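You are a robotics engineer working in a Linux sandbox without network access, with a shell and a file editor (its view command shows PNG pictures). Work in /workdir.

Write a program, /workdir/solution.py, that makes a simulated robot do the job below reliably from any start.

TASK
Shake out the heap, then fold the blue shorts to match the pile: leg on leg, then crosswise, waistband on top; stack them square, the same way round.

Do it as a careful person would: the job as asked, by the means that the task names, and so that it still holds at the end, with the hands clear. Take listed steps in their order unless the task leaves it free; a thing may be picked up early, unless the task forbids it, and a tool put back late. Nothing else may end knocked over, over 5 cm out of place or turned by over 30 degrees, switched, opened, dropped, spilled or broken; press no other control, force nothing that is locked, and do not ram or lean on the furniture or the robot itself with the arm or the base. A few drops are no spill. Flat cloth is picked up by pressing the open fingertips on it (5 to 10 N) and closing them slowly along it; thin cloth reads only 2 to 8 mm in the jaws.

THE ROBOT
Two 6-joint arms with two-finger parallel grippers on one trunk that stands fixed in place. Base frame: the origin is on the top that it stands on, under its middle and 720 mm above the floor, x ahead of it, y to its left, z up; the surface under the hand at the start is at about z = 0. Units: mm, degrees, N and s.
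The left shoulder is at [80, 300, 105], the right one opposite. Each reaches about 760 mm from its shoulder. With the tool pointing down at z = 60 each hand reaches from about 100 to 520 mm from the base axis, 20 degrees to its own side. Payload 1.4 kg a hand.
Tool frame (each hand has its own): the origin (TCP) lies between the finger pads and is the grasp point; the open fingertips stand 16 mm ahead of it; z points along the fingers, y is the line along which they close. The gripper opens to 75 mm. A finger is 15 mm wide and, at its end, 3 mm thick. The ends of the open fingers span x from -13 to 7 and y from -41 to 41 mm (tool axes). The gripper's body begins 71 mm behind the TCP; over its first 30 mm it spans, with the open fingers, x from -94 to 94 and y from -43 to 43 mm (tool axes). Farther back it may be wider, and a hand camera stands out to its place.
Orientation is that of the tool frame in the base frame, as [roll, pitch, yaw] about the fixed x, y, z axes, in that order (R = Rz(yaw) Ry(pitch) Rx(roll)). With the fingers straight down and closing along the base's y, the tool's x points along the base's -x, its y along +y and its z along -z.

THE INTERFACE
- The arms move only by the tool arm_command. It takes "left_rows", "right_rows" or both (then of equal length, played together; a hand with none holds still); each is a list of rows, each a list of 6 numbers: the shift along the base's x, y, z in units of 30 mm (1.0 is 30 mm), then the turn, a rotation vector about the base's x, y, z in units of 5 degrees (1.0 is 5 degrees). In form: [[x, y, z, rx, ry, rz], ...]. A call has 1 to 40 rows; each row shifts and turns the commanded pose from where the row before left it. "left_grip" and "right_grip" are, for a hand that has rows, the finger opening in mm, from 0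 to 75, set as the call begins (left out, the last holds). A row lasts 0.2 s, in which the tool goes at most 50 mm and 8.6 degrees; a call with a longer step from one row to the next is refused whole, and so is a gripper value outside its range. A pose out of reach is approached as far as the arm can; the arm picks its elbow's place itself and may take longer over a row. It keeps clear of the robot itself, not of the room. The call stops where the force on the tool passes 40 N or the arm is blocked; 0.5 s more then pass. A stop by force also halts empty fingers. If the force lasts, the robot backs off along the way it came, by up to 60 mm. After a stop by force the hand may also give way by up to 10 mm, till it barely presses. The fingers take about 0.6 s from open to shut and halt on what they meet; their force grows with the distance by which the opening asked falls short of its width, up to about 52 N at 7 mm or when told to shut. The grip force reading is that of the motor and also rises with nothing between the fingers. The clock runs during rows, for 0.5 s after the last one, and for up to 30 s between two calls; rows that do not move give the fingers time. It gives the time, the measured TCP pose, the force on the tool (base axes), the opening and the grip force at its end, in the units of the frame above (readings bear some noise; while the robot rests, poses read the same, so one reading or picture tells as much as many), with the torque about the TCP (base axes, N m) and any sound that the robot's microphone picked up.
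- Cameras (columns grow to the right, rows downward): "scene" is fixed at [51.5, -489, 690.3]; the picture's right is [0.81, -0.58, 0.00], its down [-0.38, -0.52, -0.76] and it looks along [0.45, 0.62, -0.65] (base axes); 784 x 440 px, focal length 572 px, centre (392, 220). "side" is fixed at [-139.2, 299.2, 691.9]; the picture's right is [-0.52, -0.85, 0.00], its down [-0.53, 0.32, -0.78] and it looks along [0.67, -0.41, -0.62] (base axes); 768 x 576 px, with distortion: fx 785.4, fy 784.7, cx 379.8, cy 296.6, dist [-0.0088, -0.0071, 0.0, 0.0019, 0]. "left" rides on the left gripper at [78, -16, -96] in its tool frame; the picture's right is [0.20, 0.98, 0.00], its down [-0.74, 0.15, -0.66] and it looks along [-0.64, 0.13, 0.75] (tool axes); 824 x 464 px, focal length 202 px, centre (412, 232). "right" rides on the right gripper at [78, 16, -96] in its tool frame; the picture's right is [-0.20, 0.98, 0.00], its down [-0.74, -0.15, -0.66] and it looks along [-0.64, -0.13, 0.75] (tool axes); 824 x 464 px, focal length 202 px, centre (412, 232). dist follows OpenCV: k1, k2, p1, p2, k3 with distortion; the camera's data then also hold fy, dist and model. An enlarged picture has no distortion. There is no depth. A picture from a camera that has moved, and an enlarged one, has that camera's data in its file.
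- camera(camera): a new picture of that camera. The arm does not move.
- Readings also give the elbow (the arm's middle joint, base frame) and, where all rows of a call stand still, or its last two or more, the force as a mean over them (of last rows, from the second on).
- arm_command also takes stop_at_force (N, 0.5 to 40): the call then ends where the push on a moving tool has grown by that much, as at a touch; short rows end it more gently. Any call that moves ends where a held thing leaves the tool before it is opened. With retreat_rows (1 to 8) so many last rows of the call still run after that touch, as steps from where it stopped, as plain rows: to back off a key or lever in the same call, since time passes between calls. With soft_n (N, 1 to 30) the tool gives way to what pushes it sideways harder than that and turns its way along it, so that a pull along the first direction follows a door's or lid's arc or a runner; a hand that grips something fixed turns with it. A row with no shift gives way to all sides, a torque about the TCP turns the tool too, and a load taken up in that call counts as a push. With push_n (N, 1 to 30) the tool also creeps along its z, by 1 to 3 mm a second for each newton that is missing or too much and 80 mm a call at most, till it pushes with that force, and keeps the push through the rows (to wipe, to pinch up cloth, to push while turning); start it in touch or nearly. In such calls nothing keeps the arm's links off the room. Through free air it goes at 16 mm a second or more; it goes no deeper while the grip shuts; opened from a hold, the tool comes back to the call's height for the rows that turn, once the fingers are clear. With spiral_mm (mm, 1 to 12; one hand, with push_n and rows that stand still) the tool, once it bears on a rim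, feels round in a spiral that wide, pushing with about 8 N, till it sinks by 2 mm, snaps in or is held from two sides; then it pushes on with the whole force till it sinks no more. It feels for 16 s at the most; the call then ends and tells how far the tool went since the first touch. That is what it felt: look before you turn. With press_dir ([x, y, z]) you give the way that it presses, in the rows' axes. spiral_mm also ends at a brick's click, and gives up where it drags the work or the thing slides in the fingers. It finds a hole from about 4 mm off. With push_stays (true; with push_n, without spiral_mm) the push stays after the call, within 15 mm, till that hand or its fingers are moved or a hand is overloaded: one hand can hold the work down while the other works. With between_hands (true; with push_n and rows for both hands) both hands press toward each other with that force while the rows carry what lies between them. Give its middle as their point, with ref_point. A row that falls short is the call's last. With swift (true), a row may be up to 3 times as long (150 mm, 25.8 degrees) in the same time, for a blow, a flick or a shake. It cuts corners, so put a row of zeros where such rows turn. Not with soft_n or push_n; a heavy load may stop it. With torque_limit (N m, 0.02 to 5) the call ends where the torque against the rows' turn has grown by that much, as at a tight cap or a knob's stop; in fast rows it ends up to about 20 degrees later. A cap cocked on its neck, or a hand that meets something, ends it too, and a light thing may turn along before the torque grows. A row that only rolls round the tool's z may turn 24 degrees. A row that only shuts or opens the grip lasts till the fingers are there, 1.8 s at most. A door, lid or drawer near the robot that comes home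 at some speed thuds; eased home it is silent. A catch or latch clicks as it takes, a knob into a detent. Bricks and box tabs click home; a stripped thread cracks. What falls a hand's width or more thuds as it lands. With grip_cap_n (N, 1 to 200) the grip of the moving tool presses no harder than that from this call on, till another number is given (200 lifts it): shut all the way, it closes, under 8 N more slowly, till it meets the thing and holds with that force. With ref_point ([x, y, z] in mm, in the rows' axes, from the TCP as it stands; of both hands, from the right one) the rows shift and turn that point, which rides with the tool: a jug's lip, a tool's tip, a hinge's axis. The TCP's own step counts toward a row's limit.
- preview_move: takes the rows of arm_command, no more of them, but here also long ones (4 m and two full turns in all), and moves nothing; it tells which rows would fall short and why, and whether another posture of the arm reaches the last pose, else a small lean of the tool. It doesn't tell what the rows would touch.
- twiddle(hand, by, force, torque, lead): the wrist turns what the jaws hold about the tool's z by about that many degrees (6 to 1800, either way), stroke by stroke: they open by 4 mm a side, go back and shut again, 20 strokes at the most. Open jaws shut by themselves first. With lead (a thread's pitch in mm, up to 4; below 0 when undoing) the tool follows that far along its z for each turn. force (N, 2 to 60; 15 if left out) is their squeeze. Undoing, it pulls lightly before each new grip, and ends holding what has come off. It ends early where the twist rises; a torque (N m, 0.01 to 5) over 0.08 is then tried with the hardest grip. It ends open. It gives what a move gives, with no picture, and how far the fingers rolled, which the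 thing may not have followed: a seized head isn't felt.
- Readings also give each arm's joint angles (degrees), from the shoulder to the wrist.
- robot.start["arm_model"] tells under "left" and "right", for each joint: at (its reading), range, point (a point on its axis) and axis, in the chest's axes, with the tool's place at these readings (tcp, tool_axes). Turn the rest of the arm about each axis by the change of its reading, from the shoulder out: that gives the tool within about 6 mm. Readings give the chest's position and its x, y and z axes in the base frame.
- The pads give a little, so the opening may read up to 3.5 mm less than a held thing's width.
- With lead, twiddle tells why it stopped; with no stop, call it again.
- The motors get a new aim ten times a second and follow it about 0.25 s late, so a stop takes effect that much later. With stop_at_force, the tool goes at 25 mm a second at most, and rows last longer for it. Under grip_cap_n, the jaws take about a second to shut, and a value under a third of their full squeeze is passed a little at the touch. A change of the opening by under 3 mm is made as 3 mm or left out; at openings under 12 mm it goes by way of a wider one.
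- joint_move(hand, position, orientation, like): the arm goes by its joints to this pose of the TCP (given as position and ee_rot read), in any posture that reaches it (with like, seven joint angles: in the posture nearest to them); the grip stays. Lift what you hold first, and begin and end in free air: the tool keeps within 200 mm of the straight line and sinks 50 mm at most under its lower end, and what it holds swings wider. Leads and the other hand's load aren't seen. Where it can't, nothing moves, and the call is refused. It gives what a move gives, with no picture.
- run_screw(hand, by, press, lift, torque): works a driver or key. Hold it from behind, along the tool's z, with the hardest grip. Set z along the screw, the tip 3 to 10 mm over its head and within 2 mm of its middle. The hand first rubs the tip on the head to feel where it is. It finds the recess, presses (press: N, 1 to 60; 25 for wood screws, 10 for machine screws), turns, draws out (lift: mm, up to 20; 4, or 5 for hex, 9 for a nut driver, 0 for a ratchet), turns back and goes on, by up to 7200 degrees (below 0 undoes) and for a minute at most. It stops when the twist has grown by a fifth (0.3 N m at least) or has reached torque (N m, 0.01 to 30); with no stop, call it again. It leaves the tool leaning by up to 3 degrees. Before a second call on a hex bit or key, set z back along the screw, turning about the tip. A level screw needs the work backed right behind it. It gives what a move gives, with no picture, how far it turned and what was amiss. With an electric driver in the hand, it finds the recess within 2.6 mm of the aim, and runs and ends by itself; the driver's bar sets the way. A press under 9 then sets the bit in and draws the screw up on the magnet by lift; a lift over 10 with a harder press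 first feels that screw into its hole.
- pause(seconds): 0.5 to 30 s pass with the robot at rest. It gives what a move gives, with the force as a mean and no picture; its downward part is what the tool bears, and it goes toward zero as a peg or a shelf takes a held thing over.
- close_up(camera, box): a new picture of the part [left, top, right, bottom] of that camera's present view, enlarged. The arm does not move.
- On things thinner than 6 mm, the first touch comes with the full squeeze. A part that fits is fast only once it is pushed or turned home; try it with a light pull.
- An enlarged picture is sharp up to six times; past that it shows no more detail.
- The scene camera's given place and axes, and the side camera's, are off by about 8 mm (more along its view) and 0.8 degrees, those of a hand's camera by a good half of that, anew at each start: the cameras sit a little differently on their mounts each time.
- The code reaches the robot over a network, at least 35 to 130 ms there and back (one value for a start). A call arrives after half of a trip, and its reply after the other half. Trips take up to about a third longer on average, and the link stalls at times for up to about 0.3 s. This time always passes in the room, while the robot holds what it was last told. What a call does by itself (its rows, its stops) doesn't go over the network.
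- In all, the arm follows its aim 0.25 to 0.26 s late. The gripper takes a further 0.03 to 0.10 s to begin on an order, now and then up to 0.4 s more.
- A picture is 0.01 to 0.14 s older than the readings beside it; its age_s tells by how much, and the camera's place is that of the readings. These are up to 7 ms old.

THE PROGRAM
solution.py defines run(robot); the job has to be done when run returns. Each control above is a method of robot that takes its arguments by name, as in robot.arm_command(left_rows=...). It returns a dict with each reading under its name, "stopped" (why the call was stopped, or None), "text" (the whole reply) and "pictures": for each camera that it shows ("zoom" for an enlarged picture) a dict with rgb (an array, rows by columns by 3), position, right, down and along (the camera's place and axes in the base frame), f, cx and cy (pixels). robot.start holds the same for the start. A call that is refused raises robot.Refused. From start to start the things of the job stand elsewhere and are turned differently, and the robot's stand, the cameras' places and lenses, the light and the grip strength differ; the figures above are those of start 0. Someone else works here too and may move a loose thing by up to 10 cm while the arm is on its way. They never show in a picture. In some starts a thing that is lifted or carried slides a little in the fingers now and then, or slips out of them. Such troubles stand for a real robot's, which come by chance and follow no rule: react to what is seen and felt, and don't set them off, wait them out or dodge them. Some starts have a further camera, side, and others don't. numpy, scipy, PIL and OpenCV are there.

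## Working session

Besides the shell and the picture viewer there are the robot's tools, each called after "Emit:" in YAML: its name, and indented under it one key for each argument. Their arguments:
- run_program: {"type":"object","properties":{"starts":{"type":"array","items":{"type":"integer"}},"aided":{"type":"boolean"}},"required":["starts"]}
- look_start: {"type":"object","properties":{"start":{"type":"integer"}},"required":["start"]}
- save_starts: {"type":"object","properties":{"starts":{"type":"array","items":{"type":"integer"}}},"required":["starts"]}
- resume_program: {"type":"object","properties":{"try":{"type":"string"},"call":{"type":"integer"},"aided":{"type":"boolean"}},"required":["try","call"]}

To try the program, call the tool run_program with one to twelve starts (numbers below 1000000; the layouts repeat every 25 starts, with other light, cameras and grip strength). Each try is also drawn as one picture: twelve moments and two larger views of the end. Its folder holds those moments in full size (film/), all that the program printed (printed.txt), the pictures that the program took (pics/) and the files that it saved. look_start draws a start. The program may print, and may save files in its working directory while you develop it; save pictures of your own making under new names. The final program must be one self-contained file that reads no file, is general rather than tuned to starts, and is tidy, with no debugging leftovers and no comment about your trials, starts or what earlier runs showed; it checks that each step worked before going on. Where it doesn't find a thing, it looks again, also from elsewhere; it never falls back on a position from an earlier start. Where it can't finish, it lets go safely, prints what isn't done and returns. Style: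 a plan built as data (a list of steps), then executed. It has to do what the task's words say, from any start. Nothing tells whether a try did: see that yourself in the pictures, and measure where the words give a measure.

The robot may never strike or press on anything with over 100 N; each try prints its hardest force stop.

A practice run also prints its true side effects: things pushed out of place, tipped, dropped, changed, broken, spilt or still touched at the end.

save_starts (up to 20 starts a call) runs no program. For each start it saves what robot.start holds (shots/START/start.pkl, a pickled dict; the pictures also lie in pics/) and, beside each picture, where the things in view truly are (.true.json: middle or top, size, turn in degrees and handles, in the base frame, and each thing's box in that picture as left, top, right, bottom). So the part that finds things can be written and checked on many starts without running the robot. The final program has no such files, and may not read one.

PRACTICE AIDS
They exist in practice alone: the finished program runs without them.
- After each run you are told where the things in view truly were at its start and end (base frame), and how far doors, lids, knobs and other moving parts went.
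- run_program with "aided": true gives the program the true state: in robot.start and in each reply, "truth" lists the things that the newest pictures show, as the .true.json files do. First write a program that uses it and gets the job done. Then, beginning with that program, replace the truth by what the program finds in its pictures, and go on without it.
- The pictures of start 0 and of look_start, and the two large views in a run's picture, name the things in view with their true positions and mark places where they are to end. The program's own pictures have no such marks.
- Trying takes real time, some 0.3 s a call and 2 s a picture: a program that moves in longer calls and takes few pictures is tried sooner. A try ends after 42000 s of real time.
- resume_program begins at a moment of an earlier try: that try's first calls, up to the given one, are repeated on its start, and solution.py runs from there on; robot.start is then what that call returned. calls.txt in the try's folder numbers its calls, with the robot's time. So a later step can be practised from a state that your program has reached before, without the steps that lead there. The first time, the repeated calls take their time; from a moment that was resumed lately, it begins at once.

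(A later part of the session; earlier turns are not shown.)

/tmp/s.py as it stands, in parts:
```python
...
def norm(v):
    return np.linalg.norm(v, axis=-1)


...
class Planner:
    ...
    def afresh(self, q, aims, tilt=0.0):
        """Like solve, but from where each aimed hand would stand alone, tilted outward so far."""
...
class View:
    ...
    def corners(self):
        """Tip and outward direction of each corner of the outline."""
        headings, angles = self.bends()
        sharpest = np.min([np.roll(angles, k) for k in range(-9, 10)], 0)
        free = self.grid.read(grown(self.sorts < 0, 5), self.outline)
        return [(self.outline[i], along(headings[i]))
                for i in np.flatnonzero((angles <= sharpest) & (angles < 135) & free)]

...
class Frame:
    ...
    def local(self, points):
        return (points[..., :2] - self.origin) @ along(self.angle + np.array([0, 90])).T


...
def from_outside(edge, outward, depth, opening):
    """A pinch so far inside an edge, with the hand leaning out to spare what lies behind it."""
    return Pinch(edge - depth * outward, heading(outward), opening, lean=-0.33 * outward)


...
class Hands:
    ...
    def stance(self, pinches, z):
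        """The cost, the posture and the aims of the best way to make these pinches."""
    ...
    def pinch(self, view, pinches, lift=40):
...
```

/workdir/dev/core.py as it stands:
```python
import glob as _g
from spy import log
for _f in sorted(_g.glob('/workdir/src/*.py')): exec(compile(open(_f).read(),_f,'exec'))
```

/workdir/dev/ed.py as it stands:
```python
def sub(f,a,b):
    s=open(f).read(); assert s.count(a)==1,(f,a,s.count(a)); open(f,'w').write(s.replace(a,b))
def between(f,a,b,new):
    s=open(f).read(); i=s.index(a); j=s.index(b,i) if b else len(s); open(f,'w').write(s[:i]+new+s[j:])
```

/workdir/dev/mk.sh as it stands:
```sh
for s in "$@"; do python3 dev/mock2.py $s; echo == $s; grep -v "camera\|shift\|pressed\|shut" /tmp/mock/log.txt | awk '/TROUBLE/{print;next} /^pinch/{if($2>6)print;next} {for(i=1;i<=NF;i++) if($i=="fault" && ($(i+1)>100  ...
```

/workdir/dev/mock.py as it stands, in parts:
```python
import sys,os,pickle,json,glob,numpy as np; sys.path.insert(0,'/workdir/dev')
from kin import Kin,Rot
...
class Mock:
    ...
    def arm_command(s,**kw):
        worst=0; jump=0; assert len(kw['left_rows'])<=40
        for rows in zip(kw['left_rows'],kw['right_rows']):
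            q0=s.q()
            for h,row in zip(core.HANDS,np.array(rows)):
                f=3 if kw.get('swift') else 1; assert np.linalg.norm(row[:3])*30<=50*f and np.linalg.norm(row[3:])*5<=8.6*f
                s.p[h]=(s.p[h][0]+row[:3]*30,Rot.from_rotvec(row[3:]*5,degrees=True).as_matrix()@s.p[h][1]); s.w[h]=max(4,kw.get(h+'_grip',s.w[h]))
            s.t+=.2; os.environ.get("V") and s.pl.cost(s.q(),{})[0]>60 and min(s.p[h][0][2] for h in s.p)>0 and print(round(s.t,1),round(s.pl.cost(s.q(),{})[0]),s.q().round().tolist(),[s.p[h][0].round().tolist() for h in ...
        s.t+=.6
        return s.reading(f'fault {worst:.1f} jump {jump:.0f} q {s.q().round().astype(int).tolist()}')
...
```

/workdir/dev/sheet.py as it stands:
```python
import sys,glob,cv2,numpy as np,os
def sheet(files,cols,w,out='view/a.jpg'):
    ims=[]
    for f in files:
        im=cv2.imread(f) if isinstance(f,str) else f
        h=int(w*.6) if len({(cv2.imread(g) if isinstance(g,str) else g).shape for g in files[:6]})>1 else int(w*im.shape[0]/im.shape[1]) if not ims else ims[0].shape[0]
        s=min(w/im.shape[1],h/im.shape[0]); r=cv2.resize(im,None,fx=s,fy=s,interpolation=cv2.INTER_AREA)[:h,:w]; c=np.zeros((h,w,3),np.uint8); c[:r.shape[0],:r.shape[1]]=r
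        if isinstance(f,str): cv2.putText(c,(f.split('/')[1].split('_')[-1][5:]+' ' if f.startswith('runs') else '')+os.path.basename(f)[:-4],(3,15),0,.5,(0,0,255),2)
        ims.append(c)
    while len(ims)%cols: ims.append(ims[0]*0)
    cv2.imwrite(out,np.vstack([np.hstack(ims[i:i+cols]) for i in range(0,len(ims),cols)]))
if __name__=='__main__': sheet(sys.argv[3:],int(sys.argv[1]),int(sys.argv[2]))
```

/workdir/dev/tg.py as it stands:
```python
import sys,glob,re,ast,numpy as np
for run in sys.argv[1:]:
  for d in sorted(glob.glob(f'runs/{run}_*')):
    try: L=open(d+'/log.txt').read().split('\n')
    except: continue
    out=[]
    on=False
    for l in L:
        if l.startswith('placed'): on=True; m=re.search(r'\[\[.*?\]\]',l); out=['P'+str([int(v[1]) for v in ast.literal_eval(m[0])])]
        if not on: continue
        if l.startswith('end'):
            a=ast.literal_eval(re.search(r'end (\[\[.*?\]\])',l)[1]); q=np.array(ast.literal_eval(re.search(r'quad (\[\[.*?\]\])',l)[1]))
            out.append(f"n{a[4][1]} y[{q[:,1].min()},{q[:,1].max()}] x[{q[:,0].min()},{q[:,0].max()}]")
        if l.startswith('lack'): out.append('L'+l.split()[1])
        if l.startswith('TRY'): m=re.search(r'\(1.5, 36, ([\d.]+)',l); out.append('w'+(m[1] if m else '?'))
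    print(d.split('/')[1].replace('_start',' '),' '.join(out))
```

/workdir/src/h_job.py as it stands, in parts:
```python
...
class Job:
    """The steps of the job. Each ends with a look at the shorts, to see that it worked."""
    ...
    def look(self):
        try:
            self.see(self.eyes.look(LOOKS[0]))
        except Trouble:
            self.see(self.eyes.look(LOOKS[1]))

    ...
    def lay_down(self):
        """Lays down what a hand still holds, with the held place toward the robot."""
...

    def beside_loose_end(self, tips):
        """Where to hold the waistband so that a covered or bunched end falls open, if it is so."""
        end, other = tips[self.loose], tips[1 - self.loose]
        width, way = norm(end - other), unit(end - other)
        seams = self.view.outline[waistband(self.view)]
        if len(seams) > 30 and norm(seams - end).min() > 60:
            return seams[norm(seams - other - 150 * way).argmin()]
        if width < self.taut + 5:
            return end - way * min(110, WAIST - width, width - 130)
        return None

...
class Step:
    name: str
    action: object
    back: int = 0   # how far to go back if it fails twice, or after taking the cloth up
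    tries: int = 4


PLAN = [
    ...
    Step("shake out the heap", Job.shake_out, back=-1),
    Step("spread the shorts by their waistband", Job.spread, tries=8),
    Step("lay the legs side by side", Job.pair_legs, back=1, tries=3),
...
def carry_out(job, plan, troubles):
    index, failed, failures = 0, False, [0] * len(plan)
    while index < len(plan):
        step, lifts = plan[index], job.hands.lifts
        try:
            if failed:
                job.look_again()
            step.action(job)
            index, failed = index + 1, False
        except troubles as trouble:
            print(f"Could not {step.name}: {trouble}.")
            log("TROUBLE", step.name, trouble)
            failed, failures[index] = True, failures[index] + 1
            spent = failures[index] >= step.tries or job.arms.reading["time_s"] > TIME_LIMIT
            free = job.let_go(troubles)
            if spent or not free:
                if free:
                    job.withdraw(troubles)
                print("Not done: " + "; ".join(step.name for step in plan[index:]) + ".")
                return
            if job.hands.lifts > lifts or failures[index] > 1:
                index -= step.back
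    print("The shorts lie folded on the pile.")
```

```bash
cd /workdir; sed -i 's/s.w\[h\]=max(4,/s.w[h]=max(5,/' dev/mock.py; sh dev/mk.sh 0 7 2>&1 | tail | cut -c1-200; grep -a "placed\|across\|grips\|lack\|edges" /tmp/mock/log.txt; REDO=1 sh dev/mk.sh 1 4 2>&1 | tail -20 | cut -c1-200;  grep -a "placed\|across\|grips\|lack\|edges" /tmp/mock/log.txt
```

```text
The shorts lie folded on the pile.
== 0
pinch 13.1 [[-31.0, 41.0, 74.0, 48.0, -9.0, -27.0], [68.0, 21.0, 109.0, 29.0, 34.0, 57.0]] {0: (array([475.,  61.,   0.]), 0, -2), 1: (array([276.,  48.,   0.]), 0, 5)}
The shorts lie folded on the pile.
== 7
pinch 15.0 [[-40.0, 41.0, 74.0, 47.0, -13.0, -36.0], [65.0, 11.0, 119.0, 36.0, 24.0, 58.0]] {0: (array([439.,  -1.,   0.]), 0, -3), 1: (array([241., -13.,   0.]), 0, 3)}
grips [[226.0, 236.0], [225.0, 28.0]] 203 208
across 0 266 11 123
placed 10 [[225.0, 224.0], [217.0, 22.0]] [66. 66.]
lack 19
lack 1
edges [0 0 0 5]
Not done: spread the shorts by their waistband; lay the legs side by side; fold leg on leg; see where the pile is; fold crosswise onto the pile; lay the legs' side on the pile's; smooth the shorts; le
== 4
pinch 14.6 [[-38.0, 43.0, 71.0, 44.0, -14.0, -31.0], [62.0, 11.0, 121.0, 27.0, 28.0, 51.0]] {0: (array([475.,   1.,   0.]), 0, -4), 1: (array([276., -12.,   0.]), 0, 5)}
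TROUBLE leave the shorts on the pile they lie askew
pinch 2576.7 [[-52.0, 55.0, 66.0, 75.0, 38.0, -66.0], [74.0, -1.0, 134.0, 45.0, 15.0, -40.0]] {0: (array([ 191., -115.,    0.]), -14, 19), 1: (array([ 190., -114.,    0.]), 90, 114)}
TROUBLE spread the shorts by their waistband the cloth is out of reach
pinch 2576.7 [[-52.0, 55.0, 66.0, 75.0, 38.0, -66.0], [74.0, -1.0, 134.0, 45.0, 15.0, -40.0]] {0: (array([ 191., -115.,    0.]), -14, 19), 1: (array([ 190., -114.,    0.]), 90, 114)}
TROUBLE spread the shorts by their waistband the cloth is out of reach
pinch 2576.7 [[-52.0, 55.0, 66.0, 75.0, 38.0, -66.0], [74.0, -1.0, 134.0, 45.0, 15.0, -40.0]] {0: (array([ 191., -115.,    0.]), -14, 19), 1: (array([ 190., -114.,    0.]), 90, 114)}
TROUBLE spread the shorts by their waistband the cloth is out of reach
pinch 2576.7 [[-52.0, 55.0, 66.0, 75.0, 38.0, -66.0], [74.0, -1.0, 134.0, 45.0, 15.0, -40.0]] {0: (array([ 191., -115.,    0.]), -14, 19), 1: (array([ 190., -114.,    0.]), 90, 114)}
TROUBLE spread the shorts by their waistband the cloth is out of reach
pinch 2576.7 [[-52.0, 55.0, 66.0, 75.0, 38.0, -66.0], [74.0, -1.0, 134.0, 45.0, 15.0, -40.0]] {0: (array([ 191., -115.,    0.]), -14, 19), 1: (array([ 190., -114.,    0.]), 90, 114)}
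TROUBLE spread the shorts by their waistband the cloth is out of reach
pinch 2576.7 [[-52.0, 55.0, 66.0, 75.0, 38.0, -66.0], [74.0, -1.0, 134.0, 45.0, 15.0, -40.0]] {0: (array([ 191., -115.,    0.]), -14, 19), 1: (array([ 190., -114.,    0.]), 90, 114)}
TROUBLE spread the shorts by their waistband the cloth is out of reach
pinch 2576.7 [[-52.0, 55.0, 66.0, 75.0, 38.0, -66.0], [74.0, -1.0, 134.0, 45.0, 15.0, -40.0]] {0: (array([ 191., -115.,    0.]), -14, 19), 1: (array([ 190., -114.,    0.]), 90, 114)}
TROUBLE spread the shorts by their waistband the cloth is out of reach
pinch 2576.7 [[-52.0, 55.0, 66.0, 75.0, 38.0, -66.0], [74.0, -1.0, 134.0, 45.0, 15.0, -40.0]] {0: (array([ 191., -115.,    0.]), -14, 19), 1: (array([ 190., -114.,    0.]), 90, 114)}
TROUBLE spread the shorts by their waistband the cloth is out of reach
grips [[218.0, 223.0], [226.0, 27.0]] 191 196
across -1 267 11 115
placed 10 [[222.0, 211.0], [215.0, 20.0]] [66. 66.]
lack 19
lack 1
edges [ 0  0  0 40]
```

```bash
cd /workdir; for d in runs/03[4-9]_* runs/040_*; do s=${d##*start}; l=$((s%25)); [ $l = 13 ] && continue; [ $l = 22 ] && continue; grep -h "^Could not\|^Not done" $d/printed.txt | sed 's/^Not done: \([^;]*\).*/NOT DONE \1/; s/[0-9]\+ mm/N mm/' | cut -c1-110; done | sort | uniq -c | sort -rn; ls -d runs/03[4-9]_* runs/040_* | wc -l
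```

```text
     10 NOT DONE have the stack square.
     10 Could not have the stack square: an edge of the shorts lies N mm from the pile's.
      9 Could not spread the shorts by their waistband: a leg lies doubled over.
      5 Could not lay the legs' side on the pile's: the jaws did not catch all of the cloth.
      3 Could not spread the shorts by their waistband: the waistband does not show.
      3 Could not spread the shorts by their waistband: the jaws did not catch all of the cloth.
      3 Could not spread the shorts by their waistband: the hands held only a part of the waistband.
      3 Could not lay the legs side by side: a hand did not get to the cloth.
      2 NOT DONE spread the shorts by their waistband
      2 Could not fold leg on leg: the cloth is out of reach.
      1 NOT DONE lay the legs side by side
      1 Could not spread the shorts by their waistband: the right hand holds no cloth.
      1 Could not spread the shorts by their waistband: the hands did not hold the waistband.
      1 Could not spread the shorts by their waistband: the arms were stopped (stopped in row 1 (left hand): the held 
      1 Could not lay the legs' side on the pile's: the cloth is out of reach.
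      1 Could not lay the legs' side on the pile's: the arms were stopped (stopped in row 2 (left hand): the force on 
      1 Could not lay the legs' side on the pile's: the arms were stopped (stopped in row 1 (left hand): the held thin
      1 Could not fold leg on leg: the arms were stopped (stopped in row 6 (right hand): the force on the tool passed 
76
```

```bash
cd /workdir; for d in $(grep -l "Not done: \(spread\|lay the legs side\)" runs/03[4-9]_*/printed.txt runs/040_*/printed.txt); do s=${d##*start}; s=${s%/*}; l=$((s%25)); [ $l = 13 ] && continue; [ $l = 22 ] && continue; echo $d; cut -c1-130 $d; done
```

```text
runs/036_start352/printed.txt
Could not spread the shorts by their waistband: the hands did not hold the waistband.
Could not spread the shorts by their waistband: the waistband does not show.
Could not spread the shorts by their waistband: the waistband does not show.
Could not spread the shorts by their waistband: the waistband does not show.
Not done: spread the shorts by their waistband; lay the legs side by side; fold leg on leg; see where the pile is; fold crosswise 
runs/039_start409/printed.txt
Could not lay the legs side by side: a hand did not get to the cloth.
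Could not lay the legs side by side: a hand did not get to the cloth.
Could not lay the legs side by side: a hand did not get to the cloth.
Not done: lay the legs side by side; fold leg on leg; see where the pile is; fold crosswise onto the pile; lay the legs' side on t
runs/039_start410/printed.txt
Could not spread the shorts by their waistband: a leg lies doubled over.
Could not spread the shorts by their waistband: a leg lies doubled over.
Could not spread the shorts by their waistband: the arms were stopped (stopped in row 1 (left hand): the held thing left the tool;
Could not spread the shorts by their waistband: a leg lies doubled over.
Could not spread the shorts by their waistband: the jaws did not catch all of the cloth.
Could not spread the shorts by their waistband: the jaws did not catch all of the cloth.
Not done: spread the shorts by their waistband; lay the legs side by side; fold leg on leg; see where the pile is; fold crosswise 
```

```bash
cd /workdir; cat > /tmp/e6.py <<'EOF'
import sys; sys.path.insert(0,'/workdir/dev')
from ed import *
f='src/h_job.py'
sub(f,'''    def beside_loose_end(self, tips):''','''    def toss(self):
        """Takes the shorts up by a corner far from the last hold, and lays them down afresh."""
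        hands = self.hands
        for tip, outward in sorted(self.view.corners(), key=lambda c: -norm(c[0] - hands.last)):
            h = int(self.desk.local(tip)[1] < 0)
            pinches = {h: from_outside(tip, outward, 18, 50)}
            if hands.stance(pinches, 0)[0] < 60:
                hands.pinch(self.view, pinches, lift=130)
                self.lay_down()
                self.look()
                return

    def beside_loose_end(self, tips):''')
sub(f,'''    tries: int = 4
''','''    tries: int = 4
    remedy: object = None  # what to do first once it has failed thrice without taking the cloth up
''')
sub(f,'Job.spread, tries=8)','Job.spread, tries=10, remedy=Job.toss)')
sub(f,'''    index, failed, failures = 0, False, [0] * len(plan)
''','''    index, failed, stuck, failures = 0, False, 0, [0] * len(plan)
''')
sub(f,'''            step.action(job)
            index, failed = index + 1, False
''','''            if stuck >= 3 and step.remedy:
                step.remedy(job)
            step.action(job)
            index, failed, stuck = index + 1, False, 0
''')
sub(f,'''            if job.hands.lifts > lifts or failures[index] > 1:
''','''            stuck = 0 if job.hands.lifts > lifts else stuck + 1
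            if not stuck or failures[index] > 1:
''')
EOF
python3 /tmp/e6.py; sh dev/mk.sh 0 7 2>&1 | tail | cut -c1-200; grep -a "placed" /tmp/mock/log.txt; REDO=1 sh dev/mk.sh 4 2>&1 | grep -v "out of reach" | tail -20 | cut -c1-200; python3 dev/build.py /tmp/s.py; cat dev/core.py | head
```

```text
The shorts lie folded on the pile.
== 0
pinch 13.1 [[-31.0, 41.0, 74.0, 48.0, -9.0, -27.0], [68.0, 21.0, 109.0, 29.0, 34.0, 57.0]] {0: (array([475.,  61.,   0.]), 0, -2), 1: (array([276.,  48.,   0.]), 0, 5)}
The shorts lie folded on the pile.
== 7
pinch 15.0 [[-40.0, 41.0, 74.0, 47.0, -13.0, -36.0], [65.0, 11.0, 119.0, 36.0, 24.0, 58.0]] {0: (array([439.,  -1.,   0.]), 0, -3), 1: (array([241., -13.,   0.]), 0, 3)}
placed 10 [[225.0, 224.0], [217.0, 22.0]] [66. 66.]
Could not leave the shorts on the pile: they lie askew.
Not done: spread the shorts by their waistband; lay the legs side by side; fold leg on leg; see where the pile is; fold crosswise onto the pile; lay the legs' side on the pile's; smooth the shorts; le
== 4
pinch 14.6 [[-38.0, 43.0, 71.0, 44.0, -14.0, -31.0], [62.0, 11.0, 121.0, 27.0, 28.0, 51.0]] {0: (array([475.,   1.,   0.]), 0, -4), 1: (array([276., -12.,   0.]), 0, 5)}
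TROUBLE leave the shorts on the pile they lie askew
pinch 2576.7 [[-52.0, 55.0, 66.0, 75.0, 38.0, -66.0], [74.0, -1.0, 134.0, 45.0, 15.0, -40.0]] {0: (array([ 191., -115.,    0.]), -14, 19), 1: (array([ 190., -114.,    0.]), 90, 114)}
pinch 2576.7 [[-52.0, 55.0, 66.0, 75.0, 38.0, -66.0], [74.0, -1.0, 134.0, 45.0, 15.0, -40.0]] {0: (array([ 191., -115.,    0.]), -14, 19), 1: (array([ 190., -114.,    0.]), 90, 114)}
pinch 2576.7 [[-52.0, 55.0, 66.0, 75.0, 38.0, -66.0], [74.0, -1.0, 134.0, 45.0, 15.0, -40.0]] {0: (array([ 191., -115.,    0.]), -14, 19), 1: (array([ 190., -114.,    0.]), 90, 114)}
pinch 4300.2 [[-59.0, 54.0, 67.0, 48.0, 41.0, -115.0], [66.0, -24.0, 154.0, 61.0, 44.0, 115.0]] {0: (array([ 197., -235.,    0.]), -14, 52), 1: (array([ 196., -234.,    0.]), -90, -45)}
pinch 4300.2 [[-59.0, 54.0, 67.0, 48.0, 41.0, -115.0], [66.0, -24.0, 154.0, 61.0, 44.0, 115.0]] {0: (array([ 197., -235.,    0.]), -14, 52), 1: (array([ 196., -234.,    0.]), -90, -45)}
pinch 4300.2 [[-59.0, 54.0, 67.0, 48.0, 41.0, -115.0], [66.0, -24.0, 154.0, 61.0, 44.0, 115.0]] {0: (array([ 197., -235.,    0.]), -14, 52), 1: (array([ 196., -234.,    0.]), -90, -45)}
pinch 4300.2 [[-59.0, 54.0, 67.0, 48.0, 41.0, -115.0], [66.0, -24.0, 154.0, 61.0, 44.0, 115.0]] {0: (array([ 197., -235.,    0.]), -14, 52), 1: (array([ 196., -234.,    0.]), -90, -45)}
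pinch 2636.9 [[-35.0, 19.0, 127.0, 37.0, 42.0, -90.0], [74.0, -9.0, 148.0, -2.0, 15.0, 12.0]] {0: (array([197.,   5.,   0.]), -14, 57), 1: (array([196.,   6.,   0.]), 90, 56)}
pinch 2636.9 [[-35.0, 19.0, 127.0, 37.0, 42.0, -90.0], [74.0, -9.0, 148.0, -2.0, 15.0, 12.0]] {0: (array([197.,   5.,   0.]), -14, 57), 1: (array([196.,   6.,   0.]), 90, 56)}
pinch 2636.9 [[-35.0, 19.0, 127.0, 37.0, 42.0, -90.0], [74.0, -9.0, 148.0, -2.0, 15.0, 12.0]] {0: (array([197.,   5.,   0.]), -14, 57), 1: (array([196.,   6.,   0.]), 90, 56)}
1461 lines
import glob as _g
from spy import log
for _f in sorted(_g.glob('/workdir/src/*.py')): exec(compile(open(_f).read(),_f,'exec'))
```

Emit:
run_program:
  starts: [381,382,383,384,385,386,387,389,390,391,392,393]
  aided: true

```text
start 381: the program ran to its end; ended at 254 s after 154 calls; force stops 0; side effects: none; picture: runs/042_start381/film.png
truly, at the start (base frame, mm): blue shorts middle [399.0, 113.0, 34.0], its own corners (two of the hem, then the upper outer ends) [[440.0, 91.0, 1.0], [467.0, 218.0, 1.0], [367.0, 246.0, 5.0], [301.0, 111.0, 2.0]], the middle of its top edge [401.0, 191.0, 1.0], 18% lying open; folded shorts middle [441.0, -354.0, 34.0], turned 97.0 degrees; folded shorts middle [459.0, -355.0, 18.0], turned 94.0 degrees; clothes board middle [446.0, -358.0, 5.0], turned 96.0 degrees
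truly, at the end (base frame, mm): blue shorts middle [460.0, -377.0, 54.0], its own corners (two of the hem, then the upper outer ends) [[357.0, -242.0, 54.0], [430.0, -213.0, 44.0], [303.0, -353.0, 61.0], [310.0, -352.0, 53.0]], the middle of its top edge [331.0, -521.0, 57.0], 30% lying open; folded shorts middle [441.0, -355.0, 34.0], turned 97.0 degrees; table gas stove middle [80.0, -720.0, 50.0], turned -90.0 degrees; folded shorts middle [459.0, -355.0, 18.0], turned 94.0 degrees; clothes board middle [446.0, -358.0, 5.0], turned 96.0 degrees; clay pot middle [450.0, -780.0, 43.0], turned 90.0 degrees
truly, parts that move: table gas stove cartridge cover turns from 0 (shut) to 110 (open) degrees: -0 at the start, -0 to -0 on the way, -0 at the end
The shorts lie folded on the pile.

start 382: the program ran to its end; ended at 217 s after 135 calls; force stops 0; side effects: none; picture: runs/042_start382/film.png
truly, at the start (base frame, mm): blue shorts middle [342.0, 94.0, 34.0], its own corners (two of the hem, then the upper outer ends) [[389.0, 92.0, 1.0], [355.0, 218.0, 1.0], [253.0, 197.0, 5.0], [256.0, 47.0, 2.0]], the middle of its top edge [308.0, 164.0, 1.0], 18% lying open; folded shorts middle [338.0, -361.0, 34.0], turned 94.0 degrees; folded shorts middle [357.0, -360.0, 18.0], turned 91.0 degrees; clothes board middle [342.0, -365.0, 5.0], turned 92.0 degrees
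truly, at the end (base frame, mm): blue shorts middle [349.0, -382.0, 52.0], its own corners (two of the hem, then the upper outer ends) [[251.0, -229.0, 51.0], [321.0, -231.0, 44.0], [201.0, -347.0, 62.0], [209.0, -315.0, 63.0]], the middle of its top edge [205.0, -496.0, 44.0], 31% lying open; folded shorts middle [338.0, -361.0, 34.0], turned 94.0 degrees; folded shorts middle [357.0, -360.0, 18.0], turned 91.0 degrees; clothes board middle [342.0, -365.0, 5.0], turned 92.0 degrees; clay pot middle [350.0, -780.0, 43.0], turned 90.0 degrees
The shorts lie folded on the pile.

start 383: the program ran to its end; ended at 242 s after 154 calls; force stops 0; side effects: none; picture: runs/042_start383/film.png
truly, at the start (base frame, mm): blue shorts middle [417.0, 89.0, 34.0], its own corners (two of the hem, then the upper outer ends) [[463.0, 81.0, 1.0], [446.0, 210.0, 1.0], [342.0, 202.0, 5.0], [325.0, 53.0, 2.0]], the middle of its top edge [391.0, 163.0, 1.0], 18% lying open; folded shorts middle [443.0, -360.0, 34.0], turned 95.0 degrees; folded shorts middle [462.0, -360.0, 18.0], turned 93.0 degrees; clothes board middle [448.0, -363.0, 5.0], turned 94.0 degrees
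truly, at the end (base frame, mm): blue shorts middle [453.0, -379.0, 55.0], its own corners (two of the hem, then the upper outer ends) [[353.0, -243.0, 52.0], [424.0, -239.0, 44.0], [313.0, -348.0, 56.0], [324.0, -309.0, 52.0]], the middle of its top edge [313.0, -490.0, 40.0], 28% lying open; folded shorts middle [443.0, -360.0, 34.0], turned 95.0 degrees; folded shorts middle [462.0, -360.0, 18.0], turned 93.0 degrees; table gas stove middle [80.0, -720.0, 50.0], turned -90.0 degrees; clothes board middle [448.0, -363.0, 5.0], turned 94.0 degrees; clay pot middle [450.0, -780.0, 43.0], turned 90.0 degrees
The shorts lie folded on the pile.

start 384: the program ran to its end; ended at 252 s after 156 calls; force stops 0; side effects: none; picture: runs/042_start384/film.png
truly, at the start (base frame, mm): blue shorts middle [402.0, 141.0, 34.0], its own corners (two of the hem, then the upper outer ends) [[440.0, 114.0, 1.0], [484.0, 236.0, 1.0], [388.0, 277.0, 5.0], [305.0, 152.0, 2.0]], the middle of its top edge [414.0, 219.0, 1.0], 18% lying open; folded shorts middle [449.0, -299.0, 34.0], turned 91.0 degrees; folded shorts middle [469.0, -296.0, 18.0], turned 88.0 degrees; clothes board middle [453.0, -303.0, 5.0], turned 90.0 degrees
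truly, at the end (base frame, mm): blue shorts middle [470.0, -322.0, 54.0], its own corners (two of the hem, then the upper outer ends) [[405.0, -163.0, 57.0], [434.0, -163.0, 44.0], [332.0, -285.0, 66.0], [348.0, -305.0, 44.0]], the middle of its top edge [332.0, -435.0, 58.0], 28% lying open; table gas stove middle [80.0, -720.0, 50.0], turned -90.0 degrees; folded shorts middle [449.0, -299.0, 34.0], turned 91.0 degrees; folded shorts middle [469.0, -296.0, 18.0], turned 88.0 degrees; clay pot middle [450.0, -780.0, 43.0], turned 90.0 degrees; clothes board middle [453.0, -303.0, 5.0], turned 90.0 degrees
The shorts lie folded on the pile.

start 385: the program ran to its end; ended at 246 s after 155 calls; force stops 0; side effects: none; picture: runs/042_start385/film.png
truly, at the start (base frame, mm): blue shorts middle [437.0, 148.0, 34.0], its own corners (two of the hem, then the upper outer ends) [[476.0, 123.0, 1.0], [512.0, 248.0, 1.0], [414.0, 283.0, 5.0], [339.0, 153.0, 2.0]], the middle of its top edge [443.0, 226.0, 1.0], 18% lying open; folded shorts middle [450.0, -295.0, 34.0], turned 93.0 degrees; folded shorts middle [469.0, -293.0, 18.0], turned 90.0 degrees; clothes board middle [454.0, -298.0, 5.0], turned 92.0 degrees
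truly, at the end (base frame, mm): blue shorts middle [466.0, -312.0, 52.0], its own corners (two of the hem, then the upper outer ends) [[397.0, -150.0, 62.0], [437.0, -156.0, 44.0], [338.0, -292.0, 65.0], [313.0, -271.0, 49.0]], the middle of its top edge [333.0, -446.0, 60.0], 30% lying open; table gas stove middle [80.0, -720.0, 50.0], turned -90.0 degrees; folded shorts middle [450.0, -295.0, 34.0], turned 93.0 degrees; folded shorts middle [469.0, -293.0, 18.0], turned 90.0 degrees; clothes board middle [454.0, -298.0, 5.0], turned 92.0 degrees; clay pot middle [450.0, -780.0, 43.0], turned 90.0 degrees
The shorts lie folded on the pile.

start 386: the program ran to its end; ended at 241 s after 144 calls; force stops 0; side effects: none; picture: runs/042_start386/film.png
truly, at the start (base frame, mm): blue shorts middle [462.0, 167.0, 34.0], its own corners (two of the hem, then the upper outer ends) [[508.0, 167.0, 1.0], [471.0, 292.0, 1.0], [369.0, 267.0, 5.0], [377.0, 117.0, 2.0]], the middle of its top edge [425.0, 236.0, 1.0], 18% lying open; folded shorts middle [388.0, -271.0, 34.0], turned 94.0 degrees; folded shorts middle [407.0, -270.0, 18.0], turned 91.0 degrees; clothes board middle [393.0, -274.0, 5.0], turned 93.0 degrees; clay pot middle [400.0, -730.0, 43.0], turned 90.0 degrees
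truly, at the end (base frame, mm): blue shorts middle [412.0, -292.0, 55.0], its own corners (two of the hem, then the upper outer ends) [[323.0, -139.0, 53.0], [367.0, -143.0, 44.0], [267.0, -265.0, 69.0], [305.0, -284.0, 43.0]], the middle of its top edge [284.0, -428.0, 59.0], 29% lying open; clay pot middle [400.0, -730.0, 43.0], turned 90.0 degrees; folded shorts middle [388.0, -271.0, 34.0], turned 94.0 degrees; folded shorts middle [407.0, -270.0, 18.0], turned 91.0 degrees; table gas stove middle [30.0, -670.0, 50.0], turned -90.0 degrees; clothes board middle [393.0, -274.0, 5.0], turned 93.0 degrees
The shorts lie folded on the pile.

start 387: the program ran to its end; ended at 582 s after 351 calls; force stops 0; side effects: none; picture: runs/042_start387/film.png
truly, at the start (base frame, mm): blue shorts middle [421.0, 96.0, 34.0], its own corners (two of the hem, then the upper outer ends) [[467.0, 92.0, 1.0], [442.0, 219.0, 1.0], [338.0, 205.0, 5.0], [332.0, 55.0, 2.0]], the middle of its top edge [391.0, 168.0, 1.0], 18% lying open; folded shorts middle [447.0, -342.0, 34.0], turned 94.0 degrees; folded shorts middle [465.0, -340.0, 18.0], turned 91.0 degrees; clothes board middle [451.0, -345.0, 5.0], turned 92.0 degrees
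truly, at the end (base frame, mm): blue shorts middle [401.0, 66.0, 30.0], its own corners (two of the hem, then the upper outer ends) [[558.0, 64.0, 10.0], [324.0, 147.0, 1.0], [285.0, 71.0, 2.0], [477.0, 4.0, 12.0]], the middle of its top edge [422.0, -24.0, 2.0], 21% lying open; folded shorts middle [447.0, -342.0, 34.0], turned 94.0 degrees; folded shorts middle [466.0, -340.0, 18.0], turned 91.0 degrees; clothes board middle [451.0, -345.0, 5.0], turned 92.0 degrees
Could not leave the shorts on the pile: they lie askew.
Could not spread the shorts by their waistband: the hands held only a part of the waistband.
Could not spread the shorts by their waistband: the jaws did not catch all of the cloth.
Could not spread the shorts by their waistband: the hands held only a part of the waistband.
Could not spread the shorts by their waistband: the hands held only a part of the waistband.
Could not spread the shorts by their waistband: the hands held only a part of the waistband.
Could not spread the shorts by their waistband: the hands held only a part of the waistband.
Could not spread the shorts by their waistband: the cloth is out of reach.
Could not spread the shorts by their waistband: the cloth is out of reach.
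Could not spread the shorts by their waistband: the cloth is out of reach.
Could not spread the shorts by their waistband: the arms were stopped (stopped in row 2 (right hand): the arm was blocked; the commanded pose is now the measured one).
Could not put the shorts down: the arms were stopped (stopped in row 2 (right hand): the arm was blocked; the commanded pose is now the measured one).
Not done: spread the shorts by their waistband; lay the legs side by side; fold leg on leg; see where the pile is; fold crosswise onto the pile; lay the legs' side on the pile's; smooth the shorts; leave the shorts on the pile; have the stack square.

start 389: the program ran to its end; ended at 355 s after 199 calls; force stops 0; side effects: none; picture: runs/042_start389/film.png
truly, at the start (base frame, mm): blue shorts middle [396.0, 134.0, 34.0], its own corners (two of the hem, then the upper outer ends) [[442.0, 141.0, 1.0], [385.0, 258.0, 1.0], [289.0, 218.0, 5.0], [320.0, 72.0, 2.0]], the middle of its top edge [348.0, 196.0, 1.0], 18% lying open; folded shorts middle [346.0, -314.0, 34.0], turned 92.0 degrees; folded shorts middle [365.0, -311.0, 18.0], turned 89.0 degrees; clothes board middle [350.0, -318.0, 5.0], turned 90.0 degrees
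truly, at the end (base frame, mm): blue shorts middle [372.0, -329.0, 53.0], its own corners (two of the hem, then the upper outer ends) [[317.0, -190.0, 44.0], [296.0, -204.0, 44.0], [250.0, -295.0, 65.0], [250.0, -274.0, 62.0]], the middle of its top edge [250.0, -460.0, 48.0], 28% lying open; folded shorts middle [346.0, -314.0, 34.0], turned 92.0 degrees; folded shorts middle [365.0, -311.0, 18.0], turned 89.0 degrees; clothes board middle [350.0, -318.0, 5.0], turned 90.0 degrees; clay pot middle [350.0, -780.0, 43.0], turned 90.0 degrees
Could not spread the shorts by their waistband: a leg lies doubled over.
Could not fold crosswise onto the pile: the jaws did not catch all of the cloth.
The shorts lie folded on the pile.

start 390: the program ran to its end; ended at 247 s after 154 calls; force stops 0; side effects: none; picture: runs/042_start390/film.png
truly, at the start (base frame, mm): blue shorts middle [388.0, 185.0, 34.0], its own corners (two of the hem, then the upper outer ends) [[435.0, 182.0, 1.0], [406.0, 309.0, 1.0], [304.0, 292.0, 5.0], [300.0, 142.0, 2.0]], the middle of its top edge [357.0, 257.0, 1.0], 18% lying open; folded shorts middle [334.0, -343.0, 34.0], turned 92.0 degrees; folded shorts middle [354.0, -340.0, 18.0], turned 89.0 degrees; clothes board middle [339.0, -347.0, 5.0], turned 90.0 degrees
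truly, at the end (base frame, mm): blue shorts middle [350.0, -362.0, 53.0], its own corners (two of the hem, then the upper outer ends) [[283.0, -198.0, 44.0], [322.0, -251.0, 43.0], [205.0, -335.0, 53.0], [231.0, -346.0, 46.0]], the middle of its top edge [212.0, -500.0, 48.0], 29% lying open; folded shorts middle [335.0, -343.0, 34.0], turned 92.0 degrees; folded shorts middle [354.0, -340.0, 18.0], turned 89.0 degrees; clothes board middle [339.0, -347.0, 5.0], turned 90.0 degrees; clay pot middle [350.0, -780.0, 43.0], turned 90.0 degrees
The shorts lie folded on the pile.

start 391: the program ran to its end; ended at 238 s after 137 calls; force stops 0; side effects: none; picture: runs/042_start391/film.png
truly, at the start (base frame, mm): blue shorts middle [384.0, 216.0, 34.0], its own corners (two of the hem, then the upper outer ends) [[428.0, 201.0, 1.0], [433.0, 331.0, 1.0], [329.0, 340.0, 5.0], [288.0, 196.0, 2.0]], the middle of its top edge [371.0, 293.0, 1.0], 18% lying open; folded shorts middle [394.0, -256.0, 34.0], turned 95.0 degrees; folded shorts middle [413.0, -255.0, 18.0], turned 92.0 degrees; clothes board middle [399.0, -259.0, 5.0], turned 93.0 degrees; clay pot middle [400.0, -730.0, 43.0], turned 90.0 degrees
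truly, at the end (base frame, mm): blue shorts middle [413.0, -272.0, 54.0], its own corners (two of the hem, then the upper outer ends) [[349.0, -113.0, 45.0], [398.0, -116.0, 44.0], [255.0, -246.0, 59.0], [295.0, -250.0, 44.0]], the middle of its top edge [285.0, -410.0, 57.0], 29% lying open; clay pot middle [400.0, -730.0, 43.0], turned 90.0 degrees; table gas stove middle [30.0, -670.0, 50.0], turned -90.0 degrees; folded shorts middle [394.0, -256.0, 34.0], turned 95.0 degrees; folded shorts middle [413.0, -255.0, 18.0], turned 92.0 degrees
truly, parts that move: table gas stove cartridge cover turns from 0 (shut) to 110 (open) degrees: -0 at the start, -0 to -0 on the way, -0 at the end
The shorts lie folded on the pile.

start 392: the program ran to its end; ended at 287 s after 166 calls; force stops 0; side effects: none; picture: runs/042_start392/film.png
truly, at the start (base frame, mm): blue shorts middle [395.0, 225.0, 34.0], its own corners (two of the hem, then the upper outer ends) [[438.0, 207.0, 1.0], [449.0, 337.0, 1.0], [346.0, 352.0, 5.0], [298.0, 210.0, 2.0]], the middle of its top edge [386.0, 302.0, 1.0], 18% lying open; folded shorts middle [387.0, -245.0, 34.0], turned 88.0 degrees; folded shorts middle [408.0, -246.0, 18.0], turned 85.0 degrees; clothes board middle [391.0, -248.0, 5.0], turned 87.0 degrees; clay pot middle [400.0, -730.0, 43.0], turned 90.0 degrees
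truly, at the end (base frame, mm): blue shorts middle [405.0, -271.0, 54.0], its own corners (two of the hem, then the upper outer ends) [[330.0, -100.0, 52.0], [372.0, -119.0, 44.0], [268.0, -233.0, 69.0], [296.0, -259.0, 43.0]], the middle of its top edge [271.0, -401.0, 54.0], 29% lying open; clay pot middle [400.0, -730.0, 43.0], turned 90.0 degrees; table gas stove middle [30.0, -670.0, 50.0], turned -90.0 degrees; folded shorts middle [388.0, -245.0, 34.0], turned 88.0 degrees; folded shorts middle [408.0, -246.0, 18.0], turned 85.0 degrees
truly, parts that move: table gas stove cartridge cover turns from 0 (shut) to 110 (open) degrees: -0 at the start, -0 to -0 on the way, -0 at the end
Could not fold crosswise onto the pile: the jaws did not catch all of the cloth.
The shorts lie folded on the pile.

start 393: the program ran to its end; ended at 245 s after 143 calls; force stops 0; side effects: none; picture: runs/042_start393/film.png
truly, at the start (base frame, mm): blue shorts middle [425.0, 208.0, 34.0], its own corners (two of the hem, then the upper outer ends) [[471.0, 199.0, 1.0], [456.0, 328.0, 1.0], [352.0, 322.0, 5.0], [333.0, 174.0, 2.0]], the middle of its top edge [401.0, 282.0, 1.0], 18% lying open; folded shorts middle [349.0, -272.0, 34.0], turned 94.0 degrees; folded shorts middle [368.0, -271.0, 18.0], turned 91.0 degrees; clothes board middle [353.0, -276.0, 5.0], turned 93.0 degrees; clay pot middle [350.0, -680.0, 43.0], turned 90.0 degrees
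truly, at the end (base frame, mm): blue shorts middle [356.0, -293.0, 54.0], its own corners (two of the hem, then the upper outer ends) [[283.0, -140.0, 43.0], [327.0, -160.0, 44.0], [204.0, -262.0, 65.0], [255.0, -285.0, 43.0]], the middle of its top edge [224.0, -427.0, 54.0], 29% lying open; clay pot middle [350.0, -680.0, 43.0], turned 90.0 degrees; folded shorts middle [349.0, -272.0, 34.0], turned 94.0 degrees; folded shorts middle [368.0, -271.0, 18.0], turned 91.0 degrees; table gas stove middle [-20.0, -620.0, 50.0], turned -90.0 degrees; clothes board middle [354.0, -276.0, 5.0], turned 93.0 degrees
truly, parts that move: table gas stove cartridge cover turns from 0 (shut) to 110 (open) degrees: -0 at the start, -0 to -0 on the way, -0 at the end
The shorts lie folded on the pile.
```

```bash
cd /workdir; mkdir -p old/src_042; cp src/*.py old/src_042/; python3 dev/tg.py 042; grep -a -c "^anchor" runs/042_*/log.txt | tr '\n' ' '; grep -a "anchor refused" runs/042_*/log.txt | head -3; python3 dev/vs.py 042 4 360 end 2>&1 | tail -2; cat dev/vs.py
```

```text
042 381 P[229, 36] n-6 y[-6,267] x[7,282] L4 n-6 y[-6,267] x[7,283]
042 382 P[230, 31] n20 y[-15,283] x[-6,276] L-4 n20 y[-10,283] x[-6,279]
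042 383 P[220, 51] n27 y[9,269] x[-6,286] L10 n27 y[10,269] x[-7,289]
042 384 P[225, 40] n12 y[-9,282] x[17,270] L6 n11 y[-7,282] x[17,282]
042 385 P[231, 41] n0 y[1,293] x[7,288] L-2 n0 y[-3,293] x[7,289]
042 386 P[227, 40] n-4 y[-11,281] x[22,281] L8 n-4 y[-11,281] x[22,284]
042 387 P[231, 38] n-22 y[-25,284] x[25,278] L-4 n-13 y[-16,281] x[27,300] w? w? w? w? w? w? w? w? w? w?
042 389 P[227, 29] n2 y[-6,296] x[37,268] L4 n2 y[-9,296] x[37,286]
042 390 P[227, 36] n-7 y[-7,305] x[8,278] L2 n-8 y[-8,305] x[8,283]
042 391 P[229, 42] n2 y[-1,303] x[17,275] L-2 n1 y[-1,303] x[17,280]
042 392 P[213, 43] n-16 y[-16,288] x[26,270] L4 n-15 y[-15,288] x[25,279]
042 393 P[228, 36] n-2 y[-6,296] x[2,252] L-4 n-1 y[-7,296] x[0,258]
runs/042_start381/log.txt:0 runs/042_start382/log.txt:0 runs/042_start383/log.txt:0 runs/042_start384/log.txt:1 runs/042_start385/log.txt:0 runs/042_start386/log.txt:2 runs/042_start387/log.txt:7 runs/042_start389/log.txt:0 runs/042_start390/log.txt:0 runs/042_start391/log.txt:0 runs/042_start392/log.txt:1 runs/042_start393/log.txt:2 # vs.py RUN cols width name[,name] [starts...] : sheet of the program's drawn views
import sys,glob,os; sys.path.insert(0,'/workdir/dev')
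from sheet import *
run,cols,w,names=sys.argv[1:5]; ds=[f'runs/{run}_start{s}' for s in sys.argv[5:]] or sorted(glob.glob(f'runs/{run}_*'),key=lambda d:int(d.split('start')[1].split('_')[0]))
if os.path.exists('view/a.jpg'): os.remove('view/a.jpg')
sheet([cv2.resize(cv2.imread(f),(361,341)) if int(w)<=361 else cv2.imread(f) for d in ds for f in sorted(glob.glob(d+'/v*.jpg')) if any(n in f.split('/')[-1] for n in names.split(','))],int(cols),int(w))
```

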